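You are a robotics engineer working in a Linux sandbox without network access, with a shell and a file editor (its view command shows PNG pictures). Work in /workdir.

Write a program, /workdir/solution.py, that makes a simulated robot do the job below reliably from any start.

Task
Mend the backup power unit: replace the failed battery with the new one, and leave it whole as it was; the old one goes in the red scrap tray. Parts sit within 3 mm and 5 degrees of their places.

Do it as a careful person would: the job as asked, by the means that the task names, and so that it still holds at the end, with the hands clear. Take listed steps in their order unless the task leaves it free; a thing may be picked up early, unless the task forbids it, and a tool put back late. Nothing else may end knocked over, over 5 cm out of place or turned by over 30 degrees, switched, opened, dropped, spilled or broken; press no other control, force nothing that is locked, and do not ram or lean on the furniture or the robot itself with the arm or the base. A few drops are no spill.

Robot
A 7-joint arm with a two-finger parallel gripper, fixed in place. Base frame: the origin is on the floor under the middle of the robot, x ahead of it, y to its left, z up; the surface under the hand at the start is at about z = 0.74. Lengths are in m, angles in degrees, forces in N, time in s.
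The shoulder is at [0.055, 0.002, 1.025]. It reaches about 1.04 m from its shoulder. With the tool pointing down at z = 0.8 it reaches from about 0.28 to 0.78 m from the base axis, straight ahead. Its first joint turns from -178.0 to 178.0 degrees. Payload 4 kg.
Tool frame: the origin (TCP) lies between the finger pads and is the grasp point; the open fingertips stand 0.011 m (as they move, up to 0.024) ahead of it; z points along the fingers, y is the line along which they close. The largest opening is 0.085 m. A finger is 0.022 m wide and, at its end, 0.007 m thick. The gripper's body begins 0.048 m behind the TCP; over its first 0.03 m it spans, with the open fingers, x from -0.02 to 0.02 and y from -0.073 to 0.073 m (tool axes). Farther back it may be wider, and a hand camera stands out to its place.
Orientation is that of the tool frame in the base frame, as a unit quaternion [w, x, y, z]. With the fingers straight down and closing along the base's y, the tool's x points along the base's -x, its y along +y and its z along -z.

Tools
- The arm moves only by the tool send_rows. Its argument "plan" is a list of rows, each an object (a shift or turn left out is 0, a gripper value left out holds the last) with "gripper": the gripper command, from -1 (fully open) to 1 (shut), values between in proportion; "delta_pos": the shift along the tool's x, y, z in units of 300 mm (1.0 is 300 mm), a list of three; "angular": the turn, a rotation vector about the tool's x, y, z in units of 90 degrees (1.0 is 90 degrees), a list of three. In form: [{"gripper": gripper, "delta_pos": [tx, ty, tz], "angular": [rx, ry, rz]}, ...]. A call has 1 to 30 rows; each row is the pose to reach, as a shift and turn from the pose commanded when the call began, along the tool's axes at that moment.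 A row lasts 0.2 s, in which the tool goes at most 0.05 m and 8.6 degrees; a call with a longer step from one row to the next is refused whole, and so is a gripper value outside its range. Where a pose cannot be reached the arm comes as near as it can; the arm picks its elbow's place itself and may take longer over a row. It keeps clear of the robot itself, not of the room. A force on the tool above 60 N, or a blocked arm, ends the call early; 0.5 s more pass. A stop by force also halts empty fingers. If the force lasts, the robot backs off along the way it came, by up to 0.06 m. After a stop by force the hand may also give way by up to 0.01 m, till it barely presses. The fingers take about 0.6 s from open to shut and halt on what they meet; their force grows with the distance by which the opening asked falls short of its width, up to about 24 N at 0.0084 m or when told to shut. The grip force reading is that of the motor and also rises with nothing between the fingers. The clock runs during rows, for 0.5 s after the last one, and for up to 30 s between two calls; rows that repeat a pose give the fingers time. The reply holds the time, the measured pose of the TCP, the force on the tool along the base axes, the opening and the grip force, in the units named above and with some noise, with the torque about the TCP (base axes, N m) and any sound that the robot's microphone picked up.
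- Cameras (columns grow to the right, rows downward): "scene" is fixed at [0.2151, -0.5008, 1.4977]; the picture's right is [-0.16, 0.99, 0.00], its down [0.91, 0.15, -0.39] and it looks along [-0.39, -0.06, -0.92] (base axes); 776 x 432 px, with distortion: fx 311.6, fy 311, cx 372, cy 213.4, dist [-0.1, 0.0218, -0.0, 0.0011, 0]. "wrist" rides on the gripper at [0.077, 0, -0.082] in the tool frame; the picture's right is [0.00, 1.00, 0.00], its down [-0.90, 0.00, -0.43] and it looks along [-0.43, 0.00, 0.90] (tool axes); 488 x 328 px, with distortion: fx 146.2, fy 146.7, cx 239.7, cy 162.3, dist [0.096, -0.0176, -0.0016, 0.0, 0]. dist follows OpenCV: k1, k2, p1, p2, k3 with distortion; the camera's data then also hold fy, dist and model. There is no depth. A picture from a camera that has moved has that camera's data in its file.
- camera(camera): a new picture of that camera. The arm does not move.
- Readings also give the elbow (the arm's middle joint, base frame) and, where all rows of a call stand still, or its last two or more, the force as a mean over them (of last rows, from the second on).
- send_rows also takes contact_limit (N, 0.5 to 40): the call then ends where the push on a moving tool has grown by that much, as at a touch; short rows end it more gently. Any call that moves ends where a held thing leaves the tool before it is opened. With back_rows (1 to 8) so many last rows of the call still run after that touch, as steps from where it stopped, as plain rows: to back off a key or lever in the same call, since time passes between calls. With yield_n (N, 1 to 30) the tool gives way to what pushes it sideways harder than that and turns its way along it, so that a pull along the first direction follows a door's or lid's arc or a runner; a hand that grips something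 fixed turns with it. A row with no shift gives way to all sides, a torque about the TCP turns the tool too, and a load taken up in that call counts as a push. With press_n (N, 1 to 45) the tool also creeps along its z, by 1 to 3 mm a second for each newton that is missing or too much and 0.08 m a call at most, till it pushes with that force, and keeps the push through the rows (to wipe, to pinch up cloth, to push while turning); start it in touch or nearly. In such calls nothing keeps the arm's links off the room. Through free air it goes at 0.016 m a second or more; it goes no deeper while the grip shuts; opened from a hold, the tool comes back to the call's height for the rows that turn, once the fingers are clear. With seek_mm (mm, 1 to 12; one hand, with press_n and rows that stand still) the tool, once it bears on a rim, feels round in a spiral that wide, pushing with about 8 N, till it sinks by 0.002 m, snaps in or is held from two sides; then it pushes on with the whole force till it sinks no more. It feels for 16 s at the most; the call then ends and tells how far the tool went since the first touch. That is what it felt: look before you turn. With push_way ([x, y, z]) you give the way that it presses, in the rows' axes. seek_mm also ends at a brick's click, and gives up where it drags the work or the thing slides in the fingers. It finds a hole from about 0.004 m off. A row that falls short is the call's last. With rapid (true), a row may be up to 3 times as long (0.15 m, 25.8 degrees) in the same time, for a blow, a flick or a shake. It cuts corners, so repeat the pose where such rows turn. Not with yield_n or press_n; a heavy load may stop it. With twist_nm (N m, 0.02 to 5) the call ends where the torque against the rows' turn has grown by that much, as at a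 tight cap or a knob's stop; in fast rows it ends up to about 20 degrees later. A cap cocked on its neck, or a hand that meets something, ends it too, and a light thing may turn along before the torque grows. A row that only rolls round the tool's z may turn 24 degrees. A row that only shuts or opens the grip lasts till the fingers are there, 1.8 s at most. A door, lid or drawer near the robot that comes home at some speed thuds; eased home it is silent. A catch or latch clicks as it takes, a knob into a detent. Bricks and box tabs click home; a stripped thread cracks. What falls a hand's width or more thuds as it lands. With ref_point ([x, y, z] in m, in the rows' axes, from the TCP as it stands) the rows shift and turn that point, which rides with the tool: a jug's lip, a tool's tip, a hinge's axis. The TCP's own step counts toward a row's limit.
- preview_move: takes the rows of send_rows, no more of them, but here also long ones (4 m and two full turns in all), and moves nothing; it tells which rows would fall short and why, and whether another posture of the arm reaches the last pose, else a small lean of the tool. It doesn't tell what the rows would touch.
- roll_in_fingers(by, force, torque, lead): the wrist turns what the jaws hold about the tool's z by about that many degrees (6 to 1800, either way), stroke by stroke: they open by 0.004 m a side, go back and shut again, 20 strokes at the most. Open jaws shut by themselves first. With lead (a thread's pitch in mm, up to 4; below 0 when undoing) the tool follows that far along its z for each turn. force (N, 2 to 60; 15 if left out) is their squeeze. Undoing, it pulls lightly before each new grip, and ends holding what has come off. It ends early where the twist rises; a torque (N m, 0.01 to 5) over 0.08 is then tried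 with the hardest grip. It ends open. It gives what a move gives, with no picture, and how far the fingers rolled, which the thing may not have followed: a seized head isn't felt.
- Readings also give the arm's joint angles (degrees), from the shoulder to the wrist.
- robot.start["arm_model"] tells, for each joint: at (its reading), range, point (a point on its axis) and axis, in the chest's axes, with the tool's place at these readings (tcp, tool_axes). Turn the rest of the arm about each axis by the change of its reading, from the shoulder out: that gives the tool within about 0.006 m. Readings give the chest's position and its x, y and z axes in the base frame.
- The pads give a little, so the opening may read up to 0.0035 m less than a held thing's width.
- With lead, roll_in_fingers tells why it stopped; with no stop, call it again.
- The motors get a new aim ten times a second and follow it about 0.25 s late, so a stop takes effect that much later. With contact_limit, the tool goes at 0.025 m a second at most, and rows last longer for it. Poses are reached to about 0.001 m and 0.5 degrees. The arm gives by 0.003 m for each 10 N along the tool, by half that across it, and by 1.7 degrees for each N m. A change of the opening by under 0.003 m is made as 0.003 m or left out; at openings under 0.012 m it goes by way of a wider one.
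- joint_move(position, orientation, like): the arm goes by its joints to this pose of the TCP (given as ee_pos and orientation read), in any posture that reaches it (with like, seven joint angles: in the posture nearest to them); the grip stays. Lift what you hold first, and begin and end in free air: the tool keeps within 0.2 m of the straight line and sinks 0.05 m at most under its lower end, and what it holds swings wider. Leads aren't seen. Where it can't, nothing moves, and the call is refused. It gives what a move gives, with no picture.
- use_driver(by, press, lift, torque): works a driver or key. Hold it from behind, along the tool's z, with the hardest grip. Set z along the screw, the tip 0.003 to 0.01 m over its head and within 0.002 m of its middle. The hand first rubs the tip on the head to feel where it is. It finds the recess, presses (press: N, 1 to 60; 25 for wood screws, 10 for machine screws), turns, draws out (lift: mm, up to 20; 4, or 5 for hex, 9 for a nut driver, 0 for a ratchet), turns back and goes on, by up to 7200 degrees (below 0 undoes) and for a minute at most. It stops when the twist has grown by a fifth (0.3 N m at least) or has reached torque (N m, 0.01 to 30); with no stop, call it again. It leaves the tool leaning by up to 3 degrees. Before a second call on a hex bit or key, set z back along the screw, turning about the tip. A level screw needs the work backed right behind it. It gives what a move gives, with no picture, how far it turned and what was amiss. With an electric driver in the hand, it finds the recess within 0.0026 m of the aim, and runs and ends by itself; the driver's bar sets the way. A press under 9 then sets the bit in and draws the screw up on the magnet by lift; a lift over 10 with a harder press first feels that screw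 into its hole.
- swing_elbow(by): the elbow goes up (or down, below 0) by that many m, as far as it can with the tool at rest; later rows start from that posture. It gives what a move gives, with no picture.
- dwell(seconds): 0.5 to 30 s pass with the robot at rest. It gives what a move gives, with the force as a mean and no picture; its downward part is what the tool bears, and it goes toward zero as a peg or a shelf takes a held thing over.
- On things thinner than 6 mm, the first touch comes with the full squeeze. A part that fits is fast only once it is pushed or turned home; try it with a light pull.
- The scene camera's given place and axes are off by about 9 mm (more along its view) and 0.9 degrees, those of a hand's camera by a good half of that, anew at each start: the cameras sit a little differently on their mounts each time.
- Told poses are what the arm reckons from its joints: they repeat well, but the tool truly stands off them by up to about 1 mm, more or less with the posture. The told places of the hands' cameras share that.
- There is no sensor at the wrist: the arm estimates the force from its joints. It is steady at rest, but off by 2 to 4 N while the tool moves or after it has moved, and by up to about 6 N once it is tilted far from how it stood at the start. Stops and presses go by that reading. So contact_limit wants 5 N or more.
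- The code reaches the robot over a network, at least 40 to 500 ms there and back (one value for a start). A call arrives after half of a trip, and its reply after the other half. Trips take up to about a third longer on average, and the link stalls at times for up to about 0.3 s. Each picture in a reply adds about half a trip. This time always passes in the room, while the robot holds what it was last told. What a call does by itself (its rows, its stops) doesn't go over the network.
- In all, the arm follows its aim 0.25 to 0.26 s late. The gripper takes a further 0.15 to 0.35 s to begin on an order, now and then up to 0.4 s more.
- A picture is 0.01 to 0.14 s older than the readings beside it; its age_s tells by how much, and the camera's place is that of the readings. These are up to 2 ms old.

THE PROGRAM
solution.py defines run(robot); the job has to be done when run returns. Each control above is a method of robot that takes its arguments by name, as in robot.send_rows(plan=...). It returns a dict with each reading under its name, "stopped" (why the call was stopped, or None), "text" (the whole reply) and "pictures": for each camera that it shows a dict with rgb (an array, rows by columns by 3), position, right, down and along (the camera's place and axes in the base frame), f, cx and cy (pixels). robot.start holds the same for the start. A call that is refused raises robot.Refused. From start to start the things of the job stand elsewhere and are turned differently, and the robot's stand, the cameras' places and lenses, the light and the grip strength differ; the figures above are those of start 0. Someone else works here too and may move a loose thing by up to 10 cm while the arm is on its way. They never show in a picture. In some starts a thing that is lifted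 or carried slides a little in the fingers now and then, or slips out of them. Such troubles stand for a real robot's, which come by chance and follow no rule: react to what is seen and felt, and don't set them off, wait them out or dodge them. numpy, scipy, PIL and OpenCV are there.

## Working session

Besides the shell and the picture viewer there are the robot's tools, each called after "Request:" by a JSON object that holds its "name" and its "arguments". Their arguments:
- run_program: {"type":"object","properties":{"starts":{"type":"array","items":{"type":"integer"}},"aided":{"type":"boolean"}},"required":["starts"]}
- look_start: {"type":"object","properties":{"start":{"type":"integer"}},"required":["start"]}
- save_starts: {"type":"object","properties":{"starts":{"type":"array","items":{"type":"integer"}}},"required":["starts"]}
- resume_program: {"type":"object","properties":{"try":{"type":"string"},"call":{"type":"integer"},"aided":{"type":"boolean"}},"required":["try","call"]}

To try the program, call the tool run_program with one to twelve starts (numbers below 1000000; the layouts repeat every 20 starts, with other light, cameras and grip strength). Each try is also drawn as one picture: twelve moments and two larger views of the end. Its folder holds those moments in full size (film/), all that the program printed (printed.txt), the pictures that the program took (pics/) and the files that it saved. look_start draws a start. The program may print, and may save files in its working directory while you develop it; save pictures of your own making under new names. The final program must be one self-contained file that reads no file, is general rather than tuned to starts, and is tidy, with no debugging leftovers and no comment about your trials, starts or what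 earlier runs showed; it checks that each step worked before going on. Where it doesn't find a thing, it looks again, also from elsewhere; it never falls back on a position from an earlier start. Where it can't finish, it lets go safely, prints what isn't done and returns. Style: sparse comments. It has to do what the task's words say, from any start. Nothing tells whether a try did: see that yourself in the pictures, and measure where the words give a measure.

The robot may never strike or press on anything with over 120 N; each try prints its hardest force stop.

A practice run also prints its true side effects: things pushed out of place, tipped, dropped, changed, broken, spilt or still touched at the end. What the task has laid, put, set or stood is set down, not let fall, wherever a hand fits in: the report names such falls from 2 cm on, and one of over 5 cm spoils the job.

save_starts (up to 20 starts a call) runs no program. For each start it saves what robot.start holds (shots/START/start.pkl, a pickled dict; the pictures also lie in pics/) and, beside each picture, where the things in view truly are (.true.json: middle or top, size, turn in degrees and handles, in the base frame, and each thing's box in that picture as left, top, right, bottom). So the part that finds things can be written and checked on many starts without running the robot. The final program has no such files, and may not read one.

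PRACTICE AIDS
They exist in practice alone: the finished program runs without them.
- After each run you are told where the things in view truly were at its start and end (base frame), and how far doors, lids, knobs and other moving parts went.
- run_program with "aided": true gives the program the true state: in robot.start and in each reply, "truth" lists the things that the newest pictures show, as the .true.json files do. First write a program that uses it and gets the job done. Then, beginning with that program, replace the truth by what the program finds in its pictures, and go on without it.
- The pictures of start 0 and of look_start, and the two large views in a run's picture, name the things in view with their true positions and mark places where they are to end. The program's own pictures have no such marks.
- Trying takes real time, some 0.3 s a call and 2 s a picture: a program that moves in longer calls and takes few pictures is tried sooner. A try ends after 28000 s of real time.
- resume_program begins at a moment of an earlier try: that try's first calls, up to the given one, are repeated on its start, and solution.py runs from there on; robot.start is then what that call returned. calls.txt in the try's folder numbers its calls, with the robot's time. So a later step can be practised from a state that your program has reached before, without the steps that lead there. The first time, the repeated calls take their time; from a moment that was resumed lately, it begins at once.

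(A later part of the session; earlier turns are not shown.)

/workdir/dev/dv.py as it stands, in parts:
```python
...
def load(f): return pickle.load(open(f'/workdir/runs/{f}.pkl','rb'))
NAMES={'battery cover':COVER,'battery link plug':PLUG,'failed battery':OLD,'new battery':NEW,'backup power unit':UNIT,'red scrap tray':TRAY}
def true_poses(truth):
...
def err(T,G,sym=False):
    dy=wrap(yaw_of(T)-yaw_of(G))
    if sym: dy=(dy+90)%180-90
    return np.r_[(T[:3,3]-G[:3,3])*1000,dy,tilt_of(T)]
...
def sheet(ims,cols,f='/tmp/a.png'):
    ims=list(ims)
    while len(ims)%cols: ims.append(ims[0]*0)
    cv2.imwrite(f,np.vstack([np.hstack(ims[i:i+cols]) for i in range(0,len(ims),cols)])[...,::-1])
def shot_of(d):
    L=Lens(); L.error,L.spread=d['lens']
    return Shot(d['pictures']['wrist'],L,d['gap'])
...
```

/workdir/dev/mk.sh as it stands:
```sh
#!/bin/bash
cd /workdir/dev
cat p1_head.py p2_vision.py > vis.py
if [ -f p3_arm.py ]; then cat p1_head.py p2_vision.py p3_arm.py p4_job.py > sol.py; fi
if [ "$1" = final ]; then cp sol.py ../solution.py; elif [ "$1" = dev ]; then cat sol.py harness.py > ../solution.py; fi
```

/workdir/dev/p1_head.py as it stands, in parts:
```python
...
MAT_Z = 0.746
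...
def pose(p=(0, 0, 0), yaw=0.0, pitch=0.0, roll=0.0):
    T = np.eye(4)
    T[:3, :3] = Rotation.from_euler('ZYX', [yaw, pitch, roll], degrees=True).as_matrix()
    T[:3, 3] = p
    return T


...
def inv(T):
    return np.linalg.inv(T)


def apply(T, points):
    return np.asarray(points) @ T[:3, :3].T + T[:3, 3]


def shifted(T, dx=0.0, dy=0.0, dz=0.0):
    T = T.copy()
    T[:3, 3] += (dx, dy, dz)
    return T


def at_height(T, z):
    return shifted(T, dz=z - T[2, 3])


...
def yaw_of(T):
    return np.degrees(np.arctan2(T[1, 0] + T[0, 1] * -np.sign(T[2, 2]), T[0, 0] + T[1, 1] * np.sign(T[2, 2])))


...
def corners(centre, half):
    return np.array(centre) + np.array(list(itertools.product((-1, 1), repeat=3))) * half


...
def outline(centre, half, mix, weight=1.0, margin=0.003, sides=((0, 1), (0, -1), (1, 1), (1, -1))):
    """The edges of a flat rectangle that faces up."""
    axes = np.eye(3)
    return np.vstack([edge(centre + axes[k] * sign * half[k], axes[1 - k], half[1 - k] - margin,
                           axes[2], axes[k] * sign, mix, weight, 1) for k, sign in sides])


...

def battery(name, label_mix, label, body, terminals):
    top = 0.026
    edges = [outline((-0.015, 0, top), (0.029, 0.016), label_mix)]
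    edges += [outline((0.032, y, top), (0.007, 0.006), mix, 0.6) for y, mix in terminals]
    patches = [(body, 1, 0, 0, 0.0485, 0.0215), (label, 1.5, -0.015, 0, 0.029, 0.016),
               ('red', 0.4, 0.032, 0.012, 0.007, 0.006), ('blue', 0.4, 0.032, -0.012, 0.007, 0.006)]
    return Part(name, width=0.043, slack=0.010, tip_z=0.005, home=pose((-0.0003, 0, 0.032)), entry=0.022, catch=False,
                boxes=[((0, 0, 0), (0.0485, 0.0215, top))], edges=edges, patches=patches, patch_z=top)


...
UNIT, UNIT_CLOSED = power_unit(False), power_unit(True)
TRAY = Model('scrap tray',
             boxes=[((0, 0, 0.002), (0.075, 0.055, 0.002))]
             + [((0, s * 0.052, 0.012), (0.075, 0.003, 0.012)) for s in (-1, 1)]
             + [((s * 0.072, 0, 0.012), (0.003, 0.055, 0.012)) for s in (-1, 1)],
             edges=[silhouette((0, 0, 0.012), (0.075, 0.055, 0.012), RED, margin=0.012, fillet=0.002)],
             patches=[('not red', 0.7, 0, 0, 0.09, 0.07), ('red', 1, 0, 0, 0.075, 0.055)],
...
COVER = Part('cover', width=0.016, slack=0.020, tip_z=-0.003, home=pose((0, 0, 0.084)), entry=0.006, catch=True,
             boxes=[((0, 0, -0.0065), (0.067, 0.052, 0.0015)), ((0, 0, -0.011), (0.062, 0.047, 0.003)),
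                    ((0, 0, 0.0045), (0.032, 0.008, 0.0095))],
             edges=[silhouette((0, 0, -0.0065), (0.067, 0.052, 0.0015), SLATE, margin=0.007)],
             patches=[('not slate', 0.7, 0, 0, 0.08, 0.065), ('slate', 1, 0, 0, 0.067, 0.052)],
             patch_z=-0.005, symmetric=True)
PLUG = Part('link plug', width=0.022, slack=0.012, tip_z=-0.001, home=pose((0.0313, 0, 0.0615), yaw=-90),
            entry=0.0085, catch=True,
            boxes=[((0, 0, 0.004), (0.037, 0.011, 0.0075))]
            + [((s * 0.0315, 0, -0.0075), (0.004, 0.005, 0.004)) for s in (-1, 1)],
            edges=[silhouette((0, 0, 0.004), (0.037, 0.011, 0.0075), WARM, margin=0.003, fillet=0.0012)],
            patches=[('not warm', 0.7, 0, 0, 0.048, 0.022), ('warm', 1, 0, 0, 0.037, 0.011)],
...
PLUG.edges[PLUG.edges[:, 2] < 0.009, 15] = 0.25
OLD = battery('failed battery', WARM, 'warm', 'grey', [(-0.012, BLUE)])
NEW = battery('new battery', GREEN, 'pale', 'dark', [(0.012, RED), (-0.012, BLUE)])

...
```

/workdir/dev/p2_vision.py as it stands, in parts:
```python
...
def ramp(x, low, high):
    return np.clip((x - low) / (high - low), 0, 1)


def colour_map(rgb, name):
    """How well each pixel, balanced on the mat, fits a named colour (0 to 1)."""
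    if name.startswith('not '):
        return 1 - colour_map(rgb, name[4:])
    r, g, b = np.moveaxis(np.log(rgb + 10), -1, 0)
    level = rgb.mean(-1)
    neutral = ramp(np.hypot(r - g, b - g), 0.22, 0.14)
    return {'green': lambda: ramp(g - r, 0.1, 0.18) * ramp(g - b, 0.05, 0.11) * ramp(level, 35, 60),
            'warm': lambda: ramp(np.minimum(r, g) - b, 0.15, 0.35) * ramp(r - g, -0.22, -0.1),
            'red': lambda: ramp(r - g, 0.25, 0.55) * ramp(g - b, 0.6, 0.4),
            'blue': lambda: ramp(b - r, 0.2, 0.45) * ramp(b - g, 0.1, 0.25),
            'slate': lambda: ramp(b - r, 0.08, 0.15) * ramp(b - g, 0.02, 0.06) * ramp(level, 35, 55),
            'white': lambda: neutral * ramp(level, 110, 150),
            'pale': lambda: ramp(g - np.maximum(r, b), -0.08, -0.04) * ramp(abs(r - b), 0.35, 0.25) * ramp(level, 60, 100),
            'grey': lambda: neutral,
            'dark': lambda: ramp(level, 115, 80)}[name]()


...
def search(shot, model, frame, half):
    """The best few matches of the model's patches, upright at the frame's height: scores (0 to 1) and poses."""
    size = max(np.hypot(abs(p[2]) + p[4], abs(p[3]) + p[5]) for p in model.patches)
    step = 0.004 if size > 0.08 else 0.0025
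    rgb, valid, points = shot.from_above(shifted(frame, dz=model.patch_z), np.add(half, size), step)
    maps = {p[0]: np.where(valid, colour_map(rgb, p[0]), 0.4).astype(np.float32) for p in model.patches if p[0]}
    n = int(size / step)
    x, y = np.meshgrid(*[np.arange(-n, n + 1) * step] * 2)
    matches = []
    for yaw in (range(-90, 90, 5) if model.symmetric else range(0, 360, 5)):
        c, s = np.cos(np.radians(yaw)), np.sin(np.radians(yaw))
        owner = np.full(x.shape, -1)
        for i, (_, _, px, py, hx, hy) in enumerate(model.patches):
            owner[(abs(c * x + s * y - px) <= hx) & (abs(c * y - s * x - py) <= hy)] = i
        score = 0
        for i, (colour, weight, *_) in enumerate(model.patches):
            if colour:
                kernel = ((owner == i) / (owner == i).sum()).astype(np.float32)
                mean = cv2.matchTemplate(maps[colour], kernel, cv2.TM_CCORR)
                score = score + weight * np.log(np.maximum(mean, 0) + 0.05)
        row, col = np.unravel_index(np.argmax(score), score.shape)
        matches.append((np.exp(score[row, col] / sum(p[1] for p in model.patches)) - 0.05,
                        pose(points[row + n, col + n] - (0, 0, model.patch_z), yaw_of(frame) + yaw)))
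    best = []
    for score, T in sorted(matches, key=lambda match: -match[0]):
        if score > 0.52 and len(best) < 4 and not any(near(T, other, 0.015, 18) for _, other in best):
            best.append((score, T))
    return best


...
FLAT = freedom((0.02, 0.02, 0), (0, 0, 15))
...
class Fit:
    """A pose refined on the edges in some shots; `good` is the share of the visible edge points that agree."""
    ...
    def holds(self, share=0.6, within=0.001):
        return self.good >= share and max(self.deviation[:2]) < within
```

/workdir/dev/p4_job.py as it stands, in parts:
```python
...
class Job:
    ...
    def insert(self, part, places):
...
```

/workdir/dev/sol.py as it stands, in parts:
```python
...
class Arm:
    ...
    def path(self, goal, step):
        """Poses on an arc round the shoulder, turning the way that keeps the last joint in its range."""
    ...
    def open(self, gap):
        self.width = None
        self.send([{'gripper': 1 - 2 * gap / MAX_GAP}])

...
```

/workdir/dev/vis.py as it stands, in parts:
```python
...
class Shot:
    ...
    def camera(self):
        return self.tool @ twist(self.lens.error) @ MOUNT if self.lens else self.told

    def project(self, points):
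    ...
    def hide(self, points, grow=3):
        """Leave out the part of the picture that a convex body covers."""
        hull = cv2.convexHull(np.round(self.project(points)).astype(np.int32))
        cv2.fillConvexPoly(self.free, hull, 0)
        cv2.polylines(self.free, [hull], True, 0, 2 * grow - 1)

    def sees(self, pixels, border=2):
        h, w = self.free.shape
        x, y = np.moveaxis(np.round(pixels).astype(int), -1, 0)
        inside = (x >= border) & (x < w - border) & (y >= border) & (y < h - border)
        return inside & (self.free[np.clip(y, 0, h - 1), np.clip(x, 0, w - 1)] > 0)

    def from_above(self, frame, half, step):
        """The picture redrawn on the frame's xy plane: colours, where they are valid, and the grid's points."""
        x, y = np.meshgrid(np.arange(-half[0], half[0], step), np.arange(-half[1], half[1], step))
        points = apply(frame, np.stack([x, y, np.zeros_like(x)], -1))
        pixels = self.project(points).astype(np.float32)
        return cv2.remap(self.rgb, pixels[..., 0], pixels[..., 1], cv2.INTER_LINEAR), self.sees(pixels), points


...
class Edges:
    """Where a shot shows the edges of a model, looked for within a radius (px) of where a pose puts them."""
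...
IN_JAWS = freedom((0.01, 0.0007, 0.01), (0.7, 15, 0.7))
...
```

View /tmp/a.png

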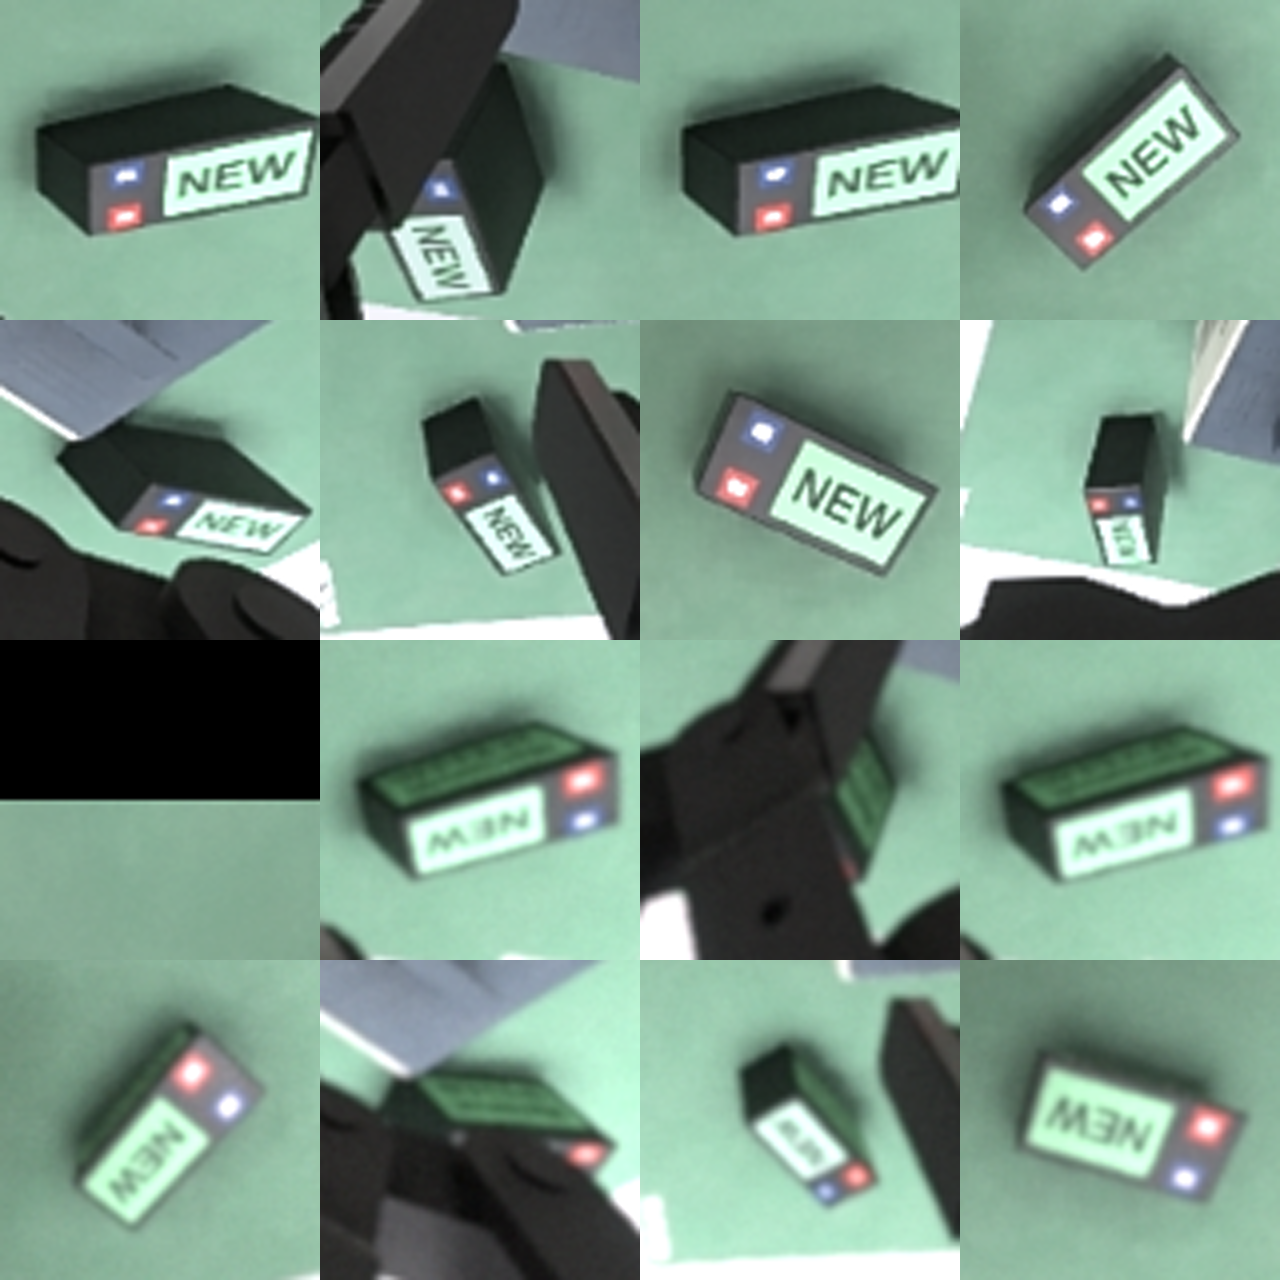

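```bash
cd /workdir/dev; cat > bench.py <<'E'
from dv import *
import sys,os
def cases(runs='0[01][9012-9]_*'):
    out=[]
    for f in sorted(glob.glob(f'/workdir/runs/{runs}/s*.pkl')):
        d=pickle.load(open(f,'rb'))
        if not d.get('truth') or 'lens' not in d or 'power unit' not in d['at'] or not np.any(d['lens'][0]): continue
        s=shot_of(d)
        if d['held']:
            m=[m for m in NAMES.values() if m.name==d['held']][0]
            for box in m.boxes: s.hide(apply(s.tool@d['grip'],corners(*box)))
        U=d['at']['power unit']
        for t in d['truth']:
            m=NAMES.get(t['name'])
            if m is None or m is UNIT or 'centre' not in t or t['tilt']>2 or m.name==d['held']: continue
            G=at_height(pose(t['centre'],t['yaw']),MAT_Z) if m is TRAY else pose(t['centre'],t['yaw']+(90 if m is PLUG else 180))
            if G[2,3]+m.bottom>0.753: continue
            v=copy.copy(s); v.free=s.free.copy(); v.hide(apply(U,UNIT.face),grow=3)
            vis_=v.sees(v.project(apply(G,m.face))).mean()
            ray=s.camera[:3,3]-G[:3,3]
            ang=np.degrees(np.arctan2(np.linalg.norm(ray[:2]),ray[2]-m.patch_z))
            if vis_>0.9 and ang<55: out.append((f[14:-4],v,m,G,U))
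    return out
if __name__=='__main__':
    C=cases(); pickle.dump([(f,v,m.name,G,U) for f,v,m,G,U in C],open('/tmp/cases.pkl','wb'))
    import collections; print(collections.Counter(m.name for _,_,m,_,_ in C))
    R={}
    for f,v,m,G,U in C:
        if m not in (NEW,OLD): continue
        rgb,valid,pts=v.from_above(shifted(G,dz=m.patch_z),(0.0485,0.0215),0.001)
        def mean(x0,x1,y0,y1): return rgb[int(21.5+y0):int(21.5+y1),int(48.5+x0):int(48.5+x1)].reshape(-1,3)
        R.setdefault((m.name,f.split('/')[0]),[]).append(np.r_[np.median(mean(17,23,-18,18),0),np.percentile(mean(-40,10,-13,13),70,axis=0),mean(25,39,6,18).mean(0),mean(25,39,-18,-6).mean(0)])
    for k in sorted(R): a=np.array(R[k]); print(k,len(a),np.round(a.mean(0)).astype(int),'body max',np.round(a[:,:3].mean(1).max()),'min',np.round(a[:,:3].mean(1).min()))
E
python3 bench.py
```

```text
Counter({'link plug': 90, 'new battery': 67, 'cover': 52, 'failed battery': 27, 'scrap tray': 21})
('failed battery', '009_start1') 2 [135 130 127 250 185  84 208 143 140 108 118 149] body max 142.0 min 119.0
('failed battery', '011_start0') 1 [137 134 131 257 195  92 231 173 171 113 123 153] body max 134.0 min 134.0
('failed battery', '011_start12') 9 [152 144 134 267 208  95 217 149 145 113 124 154] body max 148.0 min 114.0
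('failed battery', '011_start14') 1 [145 141 138 250 185  85 251 170 168 113 125 163] body max 141.0 min 141.0
('failed battery', '011_start2') 1 [130 124 118 231 170  73 218 149 146 102 112 143] body max 124.0 min 124.0
('failed battery', '011_start4') 1 [142 138 134 236 175  82 242 175 172 120 129 161] body max 138.0 min 138.0
('failed battery', '011_start8') 1 [156 151 148 260 192  95 256 174 170 117 131 171] body max 152.0 min 152.0
('failed battery', '012_start10') 1 [147 144 142 273 207 101 244 177 176 117 128 160] body max 145.0 min 145.0
('failed battery', '012_start11') 1 [127 122 118 263 201  99 225 154 152  97 110 141] body max 123.0 min 123.0
('failed battery', '012_start13') 1 [132 129 126 226 174  86 215 151 150 117 125 152] body max 129.0 min 129.0
('failed battery', '012_start15') 1 [131 130 126 244 189  95 216 160 159 108 119 148] body max 129.0 min 129.0
('failed battery', '012_start16') 1 [151 144 141 256 185  92 255 181 179 122 132 168] body max 145.0 min 145.0
('failed battery', '012_start17') 1 [142 138 135 235 174  83 240 166 164 115 125 159] body max 138.0 min 138.0
('failed battery', '012_start18') 2 [144 138 133 269 197  88 223 151 147 109 119 152] body max 144.0 min 133.0
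('failed battery', '012_start19') 1 [138 133 132 257 191  91 234 172 169 112 122 153] body max 134.0 min 134.0
('failed battery', '012_start23') 1 [124 122 119 229 177  84 217 150 149 100 110 143] body max 122.0 min 122.0
('failed battery', '012_start7') 1 [132 129 126 259 194  91 232 168 165 107 119 151] body max 129.0 min 129.0
('new battery', '009_start1') 1 [ 71  73  73 192 255 209 146 102 102 127 132 151] body max 72.0 min 72.0
('new battery', '011_start0') 2 [ 76  77  77 166 215 180 154 107 107 127 131 152] body max 77.0 min 77.0
('new battery', '011_start12') 6 [ 88  89  90 193 253 210 199 137 138 127 134 163] body max 102.0 min 56.0
('new battery', '011_start14') 1 [ 99  96  99 170 222 180 232 153 153 155 159 187] body max 98.0 min 98.0
('new battery', '011_start2') 4 [ 96 101  99 180 233 195 202 133 133 131 140 169] body max 136.0 min 74.0
('new battery', '011_start4') 1 [ 58  58  60 138 181 146 164  88  86 115 124 156] body max 59.0 min 59.0
('new battery', '011_start8') 2 [101 101 104 196 254 211 240 160 156 153 160 191] body max 104.0 min 101.0
('new battery', '012_start10') 4 [ 95  98  98 180 233 194 204 136 135 146 154 183] body max 114.0 min 79.0
('new battery', '012_start11') 3 [ 76  78  80 182 245 200 212 124 123 117 130 167] body max 89.0 min 56.0
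('new battery', '012_start13') 1 [ 70  71  70 160 202 167 147  95  94 107 110 130] body max 70.0 min 70.0
('new battery', '012_start15') 1 [ 60  60  62 138 185 147 190 106 104  85  99 131] body max 60.0 min 60.0
('new battery', '012_start16') 4 [ 92  97 101 208 269 227 232 143 143 150 160 199] body max 127.0 min 71.0
('new battery', '012_start17') 2 [ 80  81  83 214 275 235 219 132 131 111 125 166] body max 104.0 min 59.0
('new battery', '012_start18') 14 [100 102 103 194 250 213 223 153 154 147 154 184] body max 122.0 min 67.0
('new battery', '012_start19') 4 [ 89  90  91 191 246 206 206 141 140 128 135 162] body max 118.0 min 73.0
('new battery', '012_start23') 5 [102 103 105 178 220 194 200 150 153 139 146 175] body max 117.0 min 88.0
('new battery', '012_start5') 5 [103 104 107 215 261 234 223 162 163 148 157 187] body max 111.0 min 93.0
('new battery', '012_start7') 2 [ 81  83  85 187 237 202 195 115 113 118 130 162] body max 94.0 min 71.0
('new battery', '012_start9') 5 [123 126 128 209 259 227 240 169 170 170 179 208] body max 146.0 min 109.0
```

```bash
cd /workdir/dev; python3 - <<'E'
s=open('p2_vision.py').read()
s=s.replace("""'blue': lambda: ramp(b - r, 0.2, 0.45) * ramp(b - g, 0.1, 0.25),""","""'pink': lambda: ramp(r - g, 0.1, 0.3) * ramp(g - b, 0.25, 0.1),
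            'blue': lambda: ramp(b - r, 0.1, 0.28) * ramp(b - g, 0.07, 0.17),""")
s=s.replace("""'dark': lambda: ramp(level, 115, 80)}""","""'dark': lambda: ramp(level, 115, 80),
            'case': lambda: np.maximum(neutral * ramp(level, 200, 160), ramp(level, 80, 60))}""")
s=s.replace("score > 0.52 and len(best) < 4","score > 0.45 and len(best) < 6")
open('p2_vision.py','w').write(s)
s=open('p1_head.py').read()
s=s.replace("""    patches = [(body, 1, 0, 0, 0.0485, 0.0215), (label, 1.5, -0.015, 0, 0.029, 0.016),
               ('red', 0.4, 0.032, 0.012, 0.007, 0.006), ('blue', 0.4, 0.032, -0.012, 0.007, 0.006)]""","""    patches = [('case', 1, 0, 0, 0.0485, 0.0215), (label, 1.5, -0.015, 0, 0.029, 0.016),
               ('pink', 0.7, 0.032, 0.012, 0.007, 0.006), ('blue', 0.7, 0.032, -0.012, 0.007, 0.006)]""")
s=s.replace("def battery(name, label_mix, label, body, terminals)","def battery(name, label_mix, label, terminals)")
s=s.replace("'warm', 'grey', [","'warm', [").replace("'pale', 'dark', [","'pale', [")
open('p1_head.py','w').write(s)
s=open('p2_vision.py').read()
s=s.replace("""            'grey': lambda: neutral,\n""","")
open('p2_vision.py','w').write(s)
E
./mk.sh; cat > bench2.py <<'E'
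from dv import *
import sys
C=pickle.load(open('/tmp/cases.pkl','rb')); M={m.name:m for m in NAMES.values()}
R={}
for f,v,name,G,U in C:
    if name not in sys.argv[1]: continue
    m=M[name]
    res=search(v,m,at_height(U,MAT_Z-m.bottom),(0.55,0.35))
    rank,true,false=9,(0,0),(0,0)
    for i,(sc,T) in enumerate(res):
        if G[2,3]+m.bottom>0.748: T=shifted(T,dz=0.004)
        fit=Fit([v],m.edges,T,FLAT); e=err(fit.pose,G,m.symmetric)
        ok=np.linalg.norm(e[:2])<9 and abs(e[3])<4
        g=fit.good if fit.holds(0.3,0.002) else 0
        if ok and sc+g>sum(true): rank,true=min(rank,i),(sc,g)
        if not ok and sc+g>sum(false): false=(sc,g); fe=e
    R.setdefault(name,[]).append((rank,*true,*false))
    if rank>1 or sum(true)<1.35 or sum(false)>1.15: print(f,name,rank,np.array(true),np.array(false),fe if sum(false) else '')
for k,a in R.items(): a=np.array(a); print(k,len(a),'mean',a.mean(0),'min',a.min(0),'max',a.max(0))
E
time python3 bench2.py "new battery,failed battery"
```

```text
011_start2/s006 new battery 9 [0 0] [0.68 0.  ] [304.34 545.73  -0.   -24.9    0.  ]
012_start18/s005 new battery 9 [0 0] [0.68 0.  ] [385.73 224.79   0.    -0.19   0.  ]
012_start9/s008 new battery 9 [0 0] [0.68 0.  ] [-335.19   39.73   -0.   -171.83    0.  ]
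failed battery 27 mean [0.   0.84 1.   0.56 0.37] min [0.   0.8  0.97 0.52 0.3 ] max [0.   0.87 1.   0.61 0.54]
new battery 67 mean [0.4  0.77 0.89 0.68 0.13] min [0.   0.   0.   0.61 0.  ] max [9.   0.87 1.   0.73 0.46]
real	0m57.474s
user	0m55.956s
sys	0m0.838s
```

```bash
cd /workdir/dev; sed -i 's/colour_map(rgb, p\[0\]), 0.4)/colour_map(rgb, p[0]), 0.25)/' p2_vision.py; ./mk.sh; time python3 bench2.py "new battery,link plug,cover,scrap tray"
```

```text
009_start1/s008 scrap tray 0 [0.91 0.93] [0.8  0.36] [ 0.68 -5.6   0.    4.2   0.  ]
009_start1/s016 cover 0 [0.75 0.39] [0.62 0.44] [-15.59   9.23   0.    89.81   0.  ]
009_start1/s018 cover 0 [0.8  0.53] [0.7 0. ] [ 3.07  0.59  0.   10.09  0.  ]
009_start1/s031 scrap tray 0 [0.59 0.54] [0.54 0.34] [ 20.32 -22.05   0.    89.85   0.  ]
011_start0/s005 scrap tray 0 [0.91 1.  ] [0.76 0.43] [ 21.1   20.62   0.   -89.91   0.  ]
011_start0/s014 cover 0 [0.95 0.46] [0.76 0.41] [-15.29  10.04   0.   -89.42   0.  ]
011_start0/s015 cover 0 [0.96 0.5 ] [0.75 0.43] [-15.35   9.95   0.   -89.28   0.  ]
011_start0/s019 link plug 2 [0.79 0.94] [0.85 0.39] [  27.17 -115.61    0.5   -89.95    0.  ]
011_start0/s026 cover 0 [0.97 0.52] [0.76 0.43] [-15.7   11.19   0.   -89.83   0.  ]
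011_start14/s018 link plug 0 [0.86 1.  ] [0.77 0.42] [0.06 0.33 0.5  8.38 0.  ]
011_start2/s005 scrap tray 0 [0.9  0.98] [0.77 0.43] [  1.36  28.76   0.   -89.92   0.  ]
011_start2/s016 cover 0 [0.91 0.5 ] [0.74 0.45] [-16.73  -3.95   0.   -89.73   0.  ]
011_start2/s018 cover 0 [0.91 0.5 ] [0.74 0.45] [-16.64  -4.03   0.   -89.61   0.  ]
011_start2/s024 new battery 0 [0.84 1.  ] [0.66 0.54] [ 1.34 -2.5  -0.   -4.45  0.  ]
011_start2/s030 cover 0 [0.93 0.48] [0.74 0.43] [-16.25  -4.06  -0.   -89.54   0.  ]
011_start2/s032 cover 0 [0.94 0.5 ] [0.75 0.43] [-16.76  -3.39  -0.   -89.66   0.  ]
011_start2/s035 cover 0 [0.91 0.45] [0.78 0.4 ] [4.14 1.87 0.   6.3  0.  ]
011_start2/s037 cover 0 [0.92 0.45] [0.76 0.41] [  7.52  21.17   0.   -89.67   0.  ]
011_start2/s040 cover 0 [0.92 0.46] [0.75 0.41] [  7.11  21.04   0.   -89.92   0.  ]
011_start2/s044 cover 0 [0.93 0.48] [0.75 0.41] [  7.1   20.43   0.   -89.63   0.  ]
011_start2/s046 cover 0 [0.94 0.48] [0.75 0.43] [-17.1   -3.75  -0.   -89.61   0.  ]
011_start4/s012 cover 0 [0.98 0.52] [0.77 0.43] [-15.49  12.22   0.    89.88   0.  ]
011_start4/s013 cover 0 [0.96 0.48] [0.75 0.43] [-15.82  12.39   0.   -89.82   0.  ]
011_start4/s024 link plug 0 [0.95 0.89] [0.82 0.5 ] [  92.08 -108.43    0.5    89.95    0.  ]
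011_start4/s024 cover 0 [0.96 0.5 ] [0.76 0.41] [-15.82  12.43   0.    89.8    0.  ]
011_start8/s009 scrap tray 0 [0.91 1.  ] [0.75 0.43] [ 1.88 26.21  0.   89.33  0.  ]
011_start8/s016 cover 0 [0.97 0.54] [0.77 0.39] [-20.05  -2.43   0.    89.39   0.  ]
011_start8/s018 cover 0 [0.95 0.46] [0.76 0.43] [-19.58  -2.33   0.    89.14   0.  ]
011_start8/s029 link plug 0 [0.94 0.89] [0.62 0.6 ] [184.05  -1.85   0.5   89.16   0.  ]
012_start10/s005 scrap tray 0 [0.91 1.  ] [0.76 0.43] [26.95 -0.83  0.   89.62  0.  ]
012_start10/s017 cover 0 [0.98 0.52] [0.77 0.43] [-22.1   -2.13  -0.    89.36   0.  ]
012_start10/s019 cover 0 [0.98 0.52] [0.77 0.41] [-21.96  -2.52  -0.    89.16   0.  ]
012_start10/s031 link plug 0 [0.94 0.89] [0.83 0.54] [162.25 -19.01   0.5   89.44   0.  ]
012_start10/s031 cover 0 [0.98 0.52] [0.77 0.43] [-22.66  -2.17  -0.    89.22   0.  ]
012_start10/s033 link plug 0 [0.91 0.66] [0.84 0.41] [103.97 -52.04   0.5   87.14   0.  ]
012_start10/s033 cover 0 [0.99 0.52] [0.78 0.43] [-22.54  -2.29  -0.    89.37   0.  ]
012_start10/s034 link plug 0 [0.93 0.89] [0.84 0.71] [ 90.68 -57.92   0.5   88.15   0.  ]
012_start10/s034 cover 0 [0.94 0.52] [0.75 0.46] [ 4.07 23.59  0.   89.42  0.  ]
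012_start10/s035 link plug 0 [0.85 0.89] [0.62 0.57] [ 92.46 -65.79   0.5   88.49   0.  ]
012_start13/s012 cover 0 [0.97 0.52] [0.77 0.41] [-17.59  -2.89  -0.    89.63   0.  ]
012_start13/s013 cover 0 [0.96 0.48] [0.76 0.43] [-17.27  -3.92  -0.    89.56   0.  ]
012_start13/s024 link plug 0 [0.94 0.89] [0.79 0.62] [169.17 -21.49   0.5  -89.97   0.  ]
012_start13/s024 cover 0 [0.96 0.48] [0.76 0.43] [-17.09  -3.58  -0.    89.64   0.  ]
012_start15/s012 cover 0 [0.95 0.48] [0.78 0.43] [-17.92  -4.14   0.   -89.05   0.  ]
012_start15/s013 cover 0 [0.94 0.52] [0.77 0.43] [-17.37  -4.21   0.   -88.8    0.  ]
012_start15/s025 cover 0 [0.94 0.52] [0.76 0.41] [-17.83  -3.81   0.   -89.4    0.  ]
012_start15/s027 cover 0 [0.94 0.52] [0.76 0.39] [-17.22  -4.31   0.   -88.84   0.  ]
012_start15/s028 link plug 0 [0.94 0.97] [0.72 0.83] [113.58 -63.22   0.5   84.72   0.  ]
012_start16/s017 cover 0 [0.95 0.57] [0.76 0.43] [-18.64  -1.48  -0.    89.2    0.  ]
012_start16/s018 cover 0 [0.95 0.52] [0.76 0.41] [-18.71  -1.58  -0.    89.36   0.  ]
012_start16/s030 link plug 0 [0.94 0.89] [0.83 0.5 ] [179.17   3.3    0.5   89.23   0.  ]
012_start16/s030 cover 0 [0.96 0.61] [0.77 0.43] [-19.24  -1.05  -0.    89.12   0.  ]
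012_start17/s011 cover 0 [0.95 0.52] [0.78 0.43] [-15.53  12.41   0.    89.44   0.  ]
012_start17/s023 cover 0 [0.95 0.5 ] [0.78 0.43] [-15.11  13.28   0.    89.23   0.  ]
012_start18/s022 cover 0 [0.92 0.82] [0.77 0.45] [-14.36  15.04  -0.    89.71   0.  ]
012_start18/s023 link plug 0 [0.87 0.75] [0.84 0.45] [ 123.03 -125.65    0.5    89.72    0.  ]
012_start18/s031 link plug 0 [0.93 0.89] [0.82 0.53] [ 126.45 -123.8     0.5    89.47    0.  ]
012_start19/s005 scrap tray 0 [0.91 1.  ] [0.75 0.43] [ -1.51  29.58   0.   -89.72   0.  ]
012_start19/s017 cover 0 [0.96 0.48] [0.78 0.43] [-18.78  -3.85   0.   -89.62   0.  ]
012_start19/s018 cover 0 [0.95 0.45] [0.78 0.43] [-19.09  -3.53   0.   -89.7    0.  ]
012_start19/s030 link plug 0 [0.94 0.89] [0.81 0.64] [148.54 -34.13   0.5   89.28   0.  ]
012_start23/s005 scrap tray 0 [0.89 1.  ] [0.76 0.43] [ -0.45  27.8    0.   -89.82   0.  ]
012_start23/s016 cover 0 [0.91 0.48] [0.74 0.45] [-18.54  -5.08   0.   -89.29   0.  ]
012_start23/s018 cover 0 [0.9  0.48] [0.74 0.45] [-18.4   -4.79   0.   -89.88   0.  ]
012_start23/s032 cover 0 [0.9  0.48] [0.74 0.43] [-18.22  -4.88   0.   -89.63   0.  ]
012_start5/s005 scrap tray 0 [0.91 1.  ] [0.75 0.43] [ -1.6   28.48   0.   -89.68   0.  ]
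012_start5/s010 scrap tray 0 [0.92 0.83] [0.77 0.43] [  1.14  27.18   0.   -89.51   0.  ]
012_start5/s013 scrap tray 0 [0.98 1.  ] [0.77 0.43] [-29.84  -1.23   0.   -89.57   0.  ]
012_start7/s012 cover 0 [0.96 0.64] [0.77 0.41] [-19.68  -1.41   0.   -89.71   0.  ]
012_start7/s014 cover 0 [0.95 0.5 ] [0.77 0.43] [-19.4   -1.78   0.   -89.65   0.  ]
012_start7/s025 link plug 0 [0.95 0.89] [0.82 0.58] [164.3  -15.5    0.5  -89.81   0.  ]
012_start7/s025 cover 0 [0.96 0.52] [0.78 0.45] [-18.64  -2.94   0.   -89.53   0.  ]
012_start9/s007 scrap tray 0 [0.91 0.98] [0.76 0.45] [  0.57  30.67   0.   -89.94   0.  ]
012_start9/s015 scrap tray 0 [0.97 0.89] [0.77 0.43] [ -1.41 -26.01   0.   -89.52   0.  ]
scrap tray 21 mean [0.   0.92 0.92 0.76 0.28] min [0.   0.59 0.54 0.54 0.  ] max [0.   0.99 1.   0.8  0.45]
link plug 90 mean [0.02 0.89 0.87 0.67 0.11] min [0.   0.75 0.5  0.56 0.  ] max [2.   0.95 1.   0.85 0.83]
cover 52 mean [0.   0.94 0.51 0.76 0.41] min [0.   0.75 0.39 0.62 0.  ] max [0.   0.99 0.82 0.78 0.46]
new battery 67 mean [0.   0.8  0.93 0.63 0.25] min [0.   0.58 0.64 0.57 0.  ] max [0.   0.87 1.   0.73 0.54]
real	1m16.749s
user	1m13.334s
sys	0m1.398s
```

```bash
cd /workdir/runs; for d in 012_start{10,15,16,18,19,23}; do echo "--- $d"; grep -n '!!!\|Trying\|left' $d/log.txt | cut -c1-190 | head -12; done
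```

```text
--- 012_start10
4:     spot power unit True 0.4s ('(-0.0 0.0 0.0 y-0.0 t0.0)', 'err(-2.5 -5.0 0.0 y0.1 T0) !!!')
146:     track link plug False good 0.00/0 dev 20.00 (151.1 125.5 11.7 y-90.4 t0.2) err(-59.5 -35.1 0.7 y-1.8 T0) !!!
147:Trying again: the link plug has moved.
153:     track link plug False good 0.00/0 dev 20.00 (151.1 125.5 11.7 y-90.4 t0.2) err(-59.5 -35.1 0.7 y-1.8 T0) !!!
--- 012_start15
5:     spot power unit True 0.4s ('(-0.0 0.0 0.0 y0.0 t0.0)', 'err(10.0 -2.3 0.0 y0.4 T0) !!!')
13:     spot scrap tray True 0.1s ('(252.6 0.5 -0.0 y-0.1 t0.0)', 'err(-2.5 1.9 0.0 y0.5 T0) !!!')
130:     track link plug False good 0.00/0 dev 20.00 (131.0 125.7 11.6 y-89.8 t0.1) err(-62.3 -50.1 0.6 y-5.2 T0) !!!
131:Trying again: the link plug has moved.
137:     track link plug False good 0.00/0 dev 20.00 (131.0 125.7 11.6 y-89.8 t0.1) err(-62.3 -50.1 0.6 y-5.2 T0) !!!
--- 012_start16
4:     spot power unit True 0.4s ('(0.0 0.0 0.0 y0.0 t0.0)', 'err(-4.8 -1.1 -0.0 y-0.0 T0) !!!')
106:     track new battery False good 0.11/6 dev 19.97 (-220.6 -32.2 26.0 y-174.8 t0.0) err(-21.9 -77.2 -0.0 y-1.1 T0) !!!
--- 012_start18
4:     spot power unit True 0.4s ('(0.0 -0.0 0.0 y-0.0 t0.0)', 'err(-6.7 6.7 -0.0 y-0.4 T0) !!!')
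95:     track new battery False good 0.10/5 dev 2.82 (4.7 98.3 26.0 y-5.4 t0.0) err(-53.7 -36.4 0.0 y-0.6 T0) !!!
96:Trying again: the new battery has moved.
102:     track new battery False good 0.11/6 dev 1.03 (4.7 98.3 26.0 y-5.4 t0.0) err(-53.7 -36.4 0.0 y-0.6 T0) !!!
--- 012_start19
4:     spot power unit True 0.4s ('(-0.0 0.0 0.0 y0.0 t0.0)', 'err(-1.1 -3.7 0.0 y0.6 T0) !!!')
--- 012_start23
27:     spot new battery True 0.7s ('(-128.0 44.8 26.0 y57.6 t0.0)', 'err(-0.2 -1.3 0.0 y-2.3 T0) !!!')
106:     track new battery False good 0.07/4 dev 5.71 (-127.7 45.6 26.0 y59.5 t0.0) err(27.4 -88.8 0.0 y-0.3 T0) !!!
107:Trying again: the new battery has moved.
113:     track new battery False good 0.09/5 dev 2.10 (-127.7 45.6 26.0 y59.5 t0.0) err(27.4 -88.8 0.0 y-0.3 T0) !!!
```

```bash
cd /workdir/dev; cat > /tmp/v4.py <<'E'
import sys; sys.path.insert(0,'/workdir/dev')
from dv import *
C=pickle.load(open('/tmp/cases.pkl','rb'))
ims=[]
for f,v,name,G,U in C:
    if name=='cover' and f in ('011_start0/s014','012_start10/s034','012_start19/s018','012_start18/s022','009_start1/s016','012_start15/s025'):
        fit=Fit([v],COVER.edges,G,FLAT); print(f,G[2,3],err(fit.pose,G),fit.good)
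        im=cv2.resize(np.clip(v.rgb*1.15,0,255).astype(np.uint8),None,fx=4,fy=4,interpolation=cv2.INTER_CUBIC)
        e=Edges(v,COVER.edges,G,1.5)
        for q in v.project(apply(G,COVER.edges[:,:3])): cv2.circle(im,tuple(np.round((q+.5)*4-.5).astype(int)),1,(255,0,0),-1)
        c=(v.project(G[:3,3])*4).astype(int)
        ims.append(np.pad(im,((240,240),(300,300),(0,0)))[c[1]:c[1]+480,c[0]:c[0]+600])
sheet(ims,3)
E
python3 /tmp/v4.py
```

```text
009_start1/s016 0.76 [ 1.46 -1.39  0.    1.02  0.  ] 0.42857142857142855
011_start0/s014 0.76 [-0.14 -4.74  0.    0.32  0.  ] 0.48214285714285715
012_start10/s034 0.76 [-3.32 -1.71  0.   -0.62  0.  ] 0.4107142857142857
012_start15/s025 0.76 [ 1.   -1.28  0.    1.05  0.  ] 0.5178571428571429
012_start18/s022 0.76 [ 0.52  0.1   0.   -0.26  0.  ] 0.8235294117647058
012_start19/s018 0.76 [ 1.96 -3.29  0.    0.49  0.  ] 0.4642857142857143
```

View /tmp/a.png

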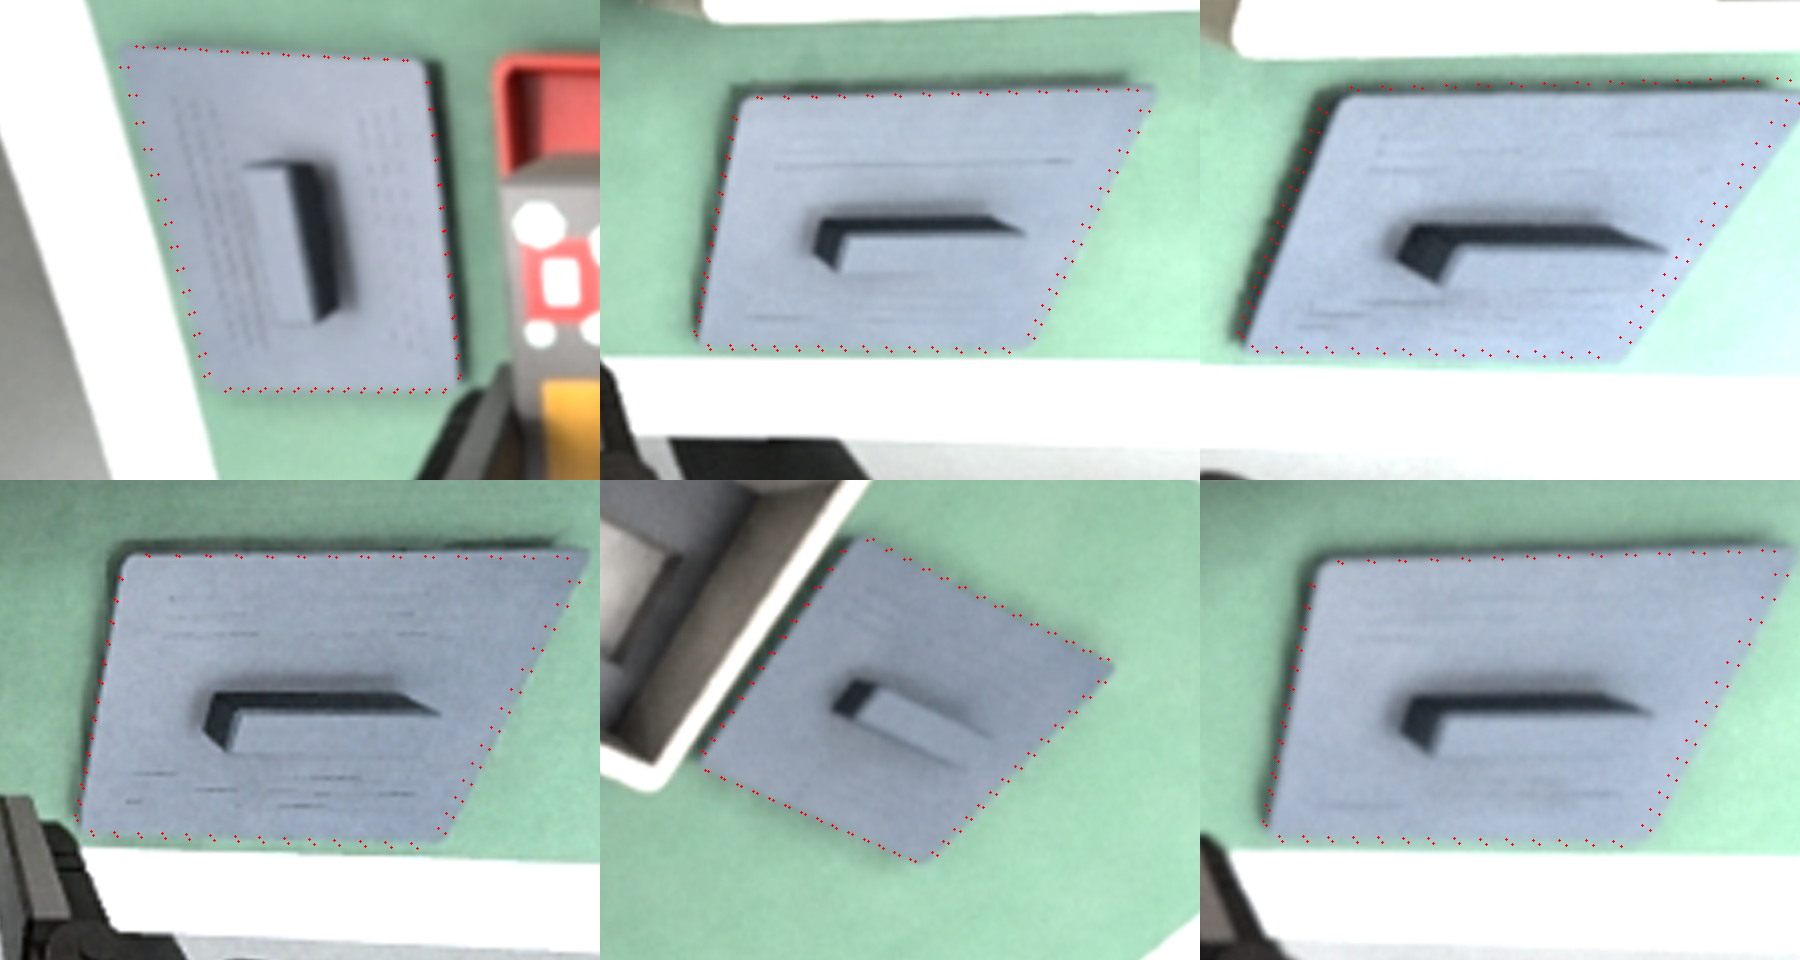

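```bash
cd /workdir/dev; cat > t11.py <<'E'
from dv import *
data=[]
for f in sorted(glob.glob('/workdir/runs/01[12]_*/s*.pkl')):
    d=pickle.load(open(f,'rb'))
    t=[t for t in d['truth'] or [] if t['name']=='battery cover']
    if not t or t[0]['tilt']>1 or 'power unit' not in d['at'] or not np.any(d['lens'][0]) or d['held'] not in (None,'cover'): continue
    s=shot_of(d); G=pose(t[0]['centre'],t[0]['yaw'])
    if (inv(s.tool)@G)[0,0]<0: G=G@pose(yaw=180)
    U=true_poses(d['truth']).get('unit')
    if U is not None: G=d['at']['power unit']@inv(U)@G
    if s.sees(s.project(apply(G,COVER.face))).mean()<0.5: continue
    r=np.linalg.norm(s.tool[:2,3]-G[:2,3])
    if r>0.25: continue
    key='held' if d['held'] else ('unit' if G[2,3]>0.8 else 'mat')+(' off' if r>0.02 else ' low' if s.tool[2,3]-G[2,3]<0.025 else ' high')
    if key=='unit off': continue
    data.append((key,s,G))
def test(edges,name):
    R={}
    for key,s,G in data:
        fit=Fit([s],edges,G@pose((0.002,0.0 if key=='held' else 0.002,0)),IN_JAWS if key=='held' else FLAT,radii=(8,5,3,2,1.5))
        D=inv(G)@fit.pose
        R.setdefault(key,[]).append(np.r_[D[:3,3]*1000,yaw_of(D),fit.good])
    print(name)
    for k in sorted(R):
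        a=np.array(R[k]); print('  %-9s'%k,len(a),'mean',a.mean(0),'sd',a.std(0),'maxabs',abs(a).max(0)[:4],'min good %.2f'%a[:,4].min())
test(COVER.edges,'now')
for mix in ((0,-0.85,1.0),(-0.3,-0.6,1.0),(-0.5,-0.5,1.0),(-0.2,-0.9,1.1)):
    test(outline((0,0,-0.005),(0.067,0.052),np.array(mix)*1.2,margin=0.007),'outline %s'%(mix,))
E
python3 t11.py
```

```text
now
  held      58 mean [0.31 0.05 0.3  0.   0.96] sd [0.75 0.41 0.45 0.18 0.07] maxabs [1.91 0.85 1.67 0.62] min good 0.73
  mat high  30 mean [ 0.61  0.48  0.   -0.28  0.83] sd [0.8  0.59 0.   0.22 0.08] maxabs [2.29 1.97 0.   0.89] min good 0.66
  mat low   14 mean [ 0.56  0.16  0.   -0.1   0.75] sd [0.9  0.47 0.   0.2  0.12] maxabs [2.7  1.21 0.   0.52] min good 0.55
  mat off   116 mean [ 0.39  0.89  0.   -0.03  0.59] sd [1.9  3.11 0.   1.13 0.16] maxabs [ 7.15 16.63  0.    6.41] min good 0.21
  unit high 30 mean [ 0.16 -0.02 -0.   -0.05  0.98] sd [0.61 0.49 0.   0.07 0.04] maxabs [1.63 1.31 0.   0.2 ] min good 0.84
  unit low  16 mean [ 0.06 -0.09  0.    0.02  0.95] sd [0.43 0.43 0.   0.02 0.06] maxabs [0.87 1.02 0.   0.06] min good 0.85
outline (0, -0.85, 1.0)
  held      58 mean [-0.19  0.1   0.82  0.07  0.73] sd [0.85 0.39 2.01 0.19 0.18] maxabs [2.44 0.76 8.06 0.58] min good 0.41
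  mat high  30 mean [-0.27  0.14 -0.   -0.03  1.  ] sd [0.84 0.51 0.   0.21 0.  ] maxabs [1.67 1.36 0.   0.37] min good 0.98
  mat low   14 mean [ 0.01 -0.09  0.   -0.04  0.93] sd [0.91 0.46 0.   0.19 0.04] maxabs [2.19 1.   0.   0.39] min good 0.82
  mat off   116 mean [-0.1  -0.01 -0.   -0.03  0.8 ] sd [1.37 2.22 0.   0.26 0.2 ] maxabs [11.92 10.39  0.    1.19] min good 0.33
  unit high 30 mean [-0.05  3.06 -0.   -0.13  0.45] sd [0.95 0.51 0.   0.14 0.05] maxabs [2.17 4.5  0.   0.5 ] min good 0.40
  unit low  16 mean [-0.61  2.63 -0.    0.02  0.54] sd [0.58 0.48 0.   0.1  0.1 ] maxabs [1.52 3.77 0.   0.23] min good 0.41
outline (-0.3, -0.6, 1.0)
  held      58 mean [-0.08  0.1   0.75  0.1   0.75] sd [0.81 0.38 1.87 0.17 0.16] maxabs [2.44 0.79 7.98 0.39] min good 0.38
  mat high  30 mean [-0.24  0.15 -0.   -0.03  1.  ] sd [0.84 0.52 0.   0.21 0.  ] maxabs [1.68 1.39 0.   0.39] min good 0.98
  mat low   14 mean [ 0.04 -0.04  0.   -0.05  0.9 ] sd [0.91 0.45 0.   0.2  0.04] maxabs [2.25 1.06 0.   0.42] min good 0.82
  mat off   116 mean [-0.09  0.05 -0.   -0.03  0.8 ] sd [1.37 2.2  0.   0.27 0.2 ] maxabs [11.95 10.27  0.    1.34] min good 0.33
  unit high 30 mean [-0.69  2.76 -0.   -0.03  0.62] sd [0.68 0.71 0.   0.21 0.11] maxabs [2.   4.21 0.   0.5 ] min good 0.42
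  unit low  16 mean [-0.65  2.35 -0.    0.12  0.67] sd [0.43 0.77 0.   0.16 0.12] maxabs [1.37 3.65 0.   0.39] min good 0.41
outline (-0.5, -0.5, 1.0)
  held      58 mean [0.16 0.06 0.05 0.05 0.89] sd [0.73 0.37 0.39 0.18 0.1 ] maxabs [1.64 0.81 0.99 0.43] min good 0.54
  mat high  30 mean [-0.03  0.17  0.   -0.05  0.99] sd [0.82 0.53 0.   0.2  0.02] maxabs [1.8  1.44 0.   0.41] min good 0.91
  mat low   14 mean [ 0.25  0.07  0.   -0.11  0.8 ] sd [0.89 0.48 0.   0.21 0.08] maxabs [2.4  1.12 0.   0.43] min good 0.65
  mat off   116 mean [-0.1   0.21  0.   -0.03  0.84] sd [2.23 1.69 0.   0.26 0.18] maxabs [22.27  7.3   0.    0.9 ] min good 0.27
  unit high 30 mean [-0.01  0.25 -0.    0.03  0.95] sd [0.66 0.94 0.   0.11 0.09] maxabs [1.61 3.28 0.   0.31] min good 0.68
  unit low  16 mean [-0.03 -0.02 -0.    0.12  0.96] sd [0.44 0.74 0.   0.07 0.06] maxabs [0.66 2.32 0.   0.28] min good 0.76
outline (-0.2, -0.9, 1.1)
  held      58 mean [0.17 0.03 0.08 0.04 0.92] sd [0.74 0.38 0.4  0.18 0.11] maxabs [1.51 0.87 0.89 0.44] min good 0.57
  mat high  30 mean [ 0.    0.16  0.   -0.06  1.  ] sd [0.82 0.53 0.   0.2  0.01] maxabs [1.86 1.42 0.   0.41] min good 0.93
  mat low   14 mean [ 0.27  0.02  0.   -0.1   0.92] sd [0.89 0.46 0.   0.2  0.07] maxabs [2.37 1.09 0.   0.48] min good 0.78
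  mat off   116 mean [-0.09 -0.05  0.   -0.04  0.83] sd [2.22 1.64 0.   0.27 0.18] maxabs [22.07  9.9   0.    0.94] min good 0.27
  unit high 30 mean [-0.02  0.54 -0.    0.02  0.9 ] sd [0.68 1.23 0.   0.15 0.11] maxabs [1.64 3.39 0.   0.4 ] min good 0.68
  unit low  16 mean [-0.06  0.33  0.    0.13  0.92] sd [0.46 1.07 0.   0.09 0.09] maxabs [0.75 2.53 0.   0.33] min good 0.74
```

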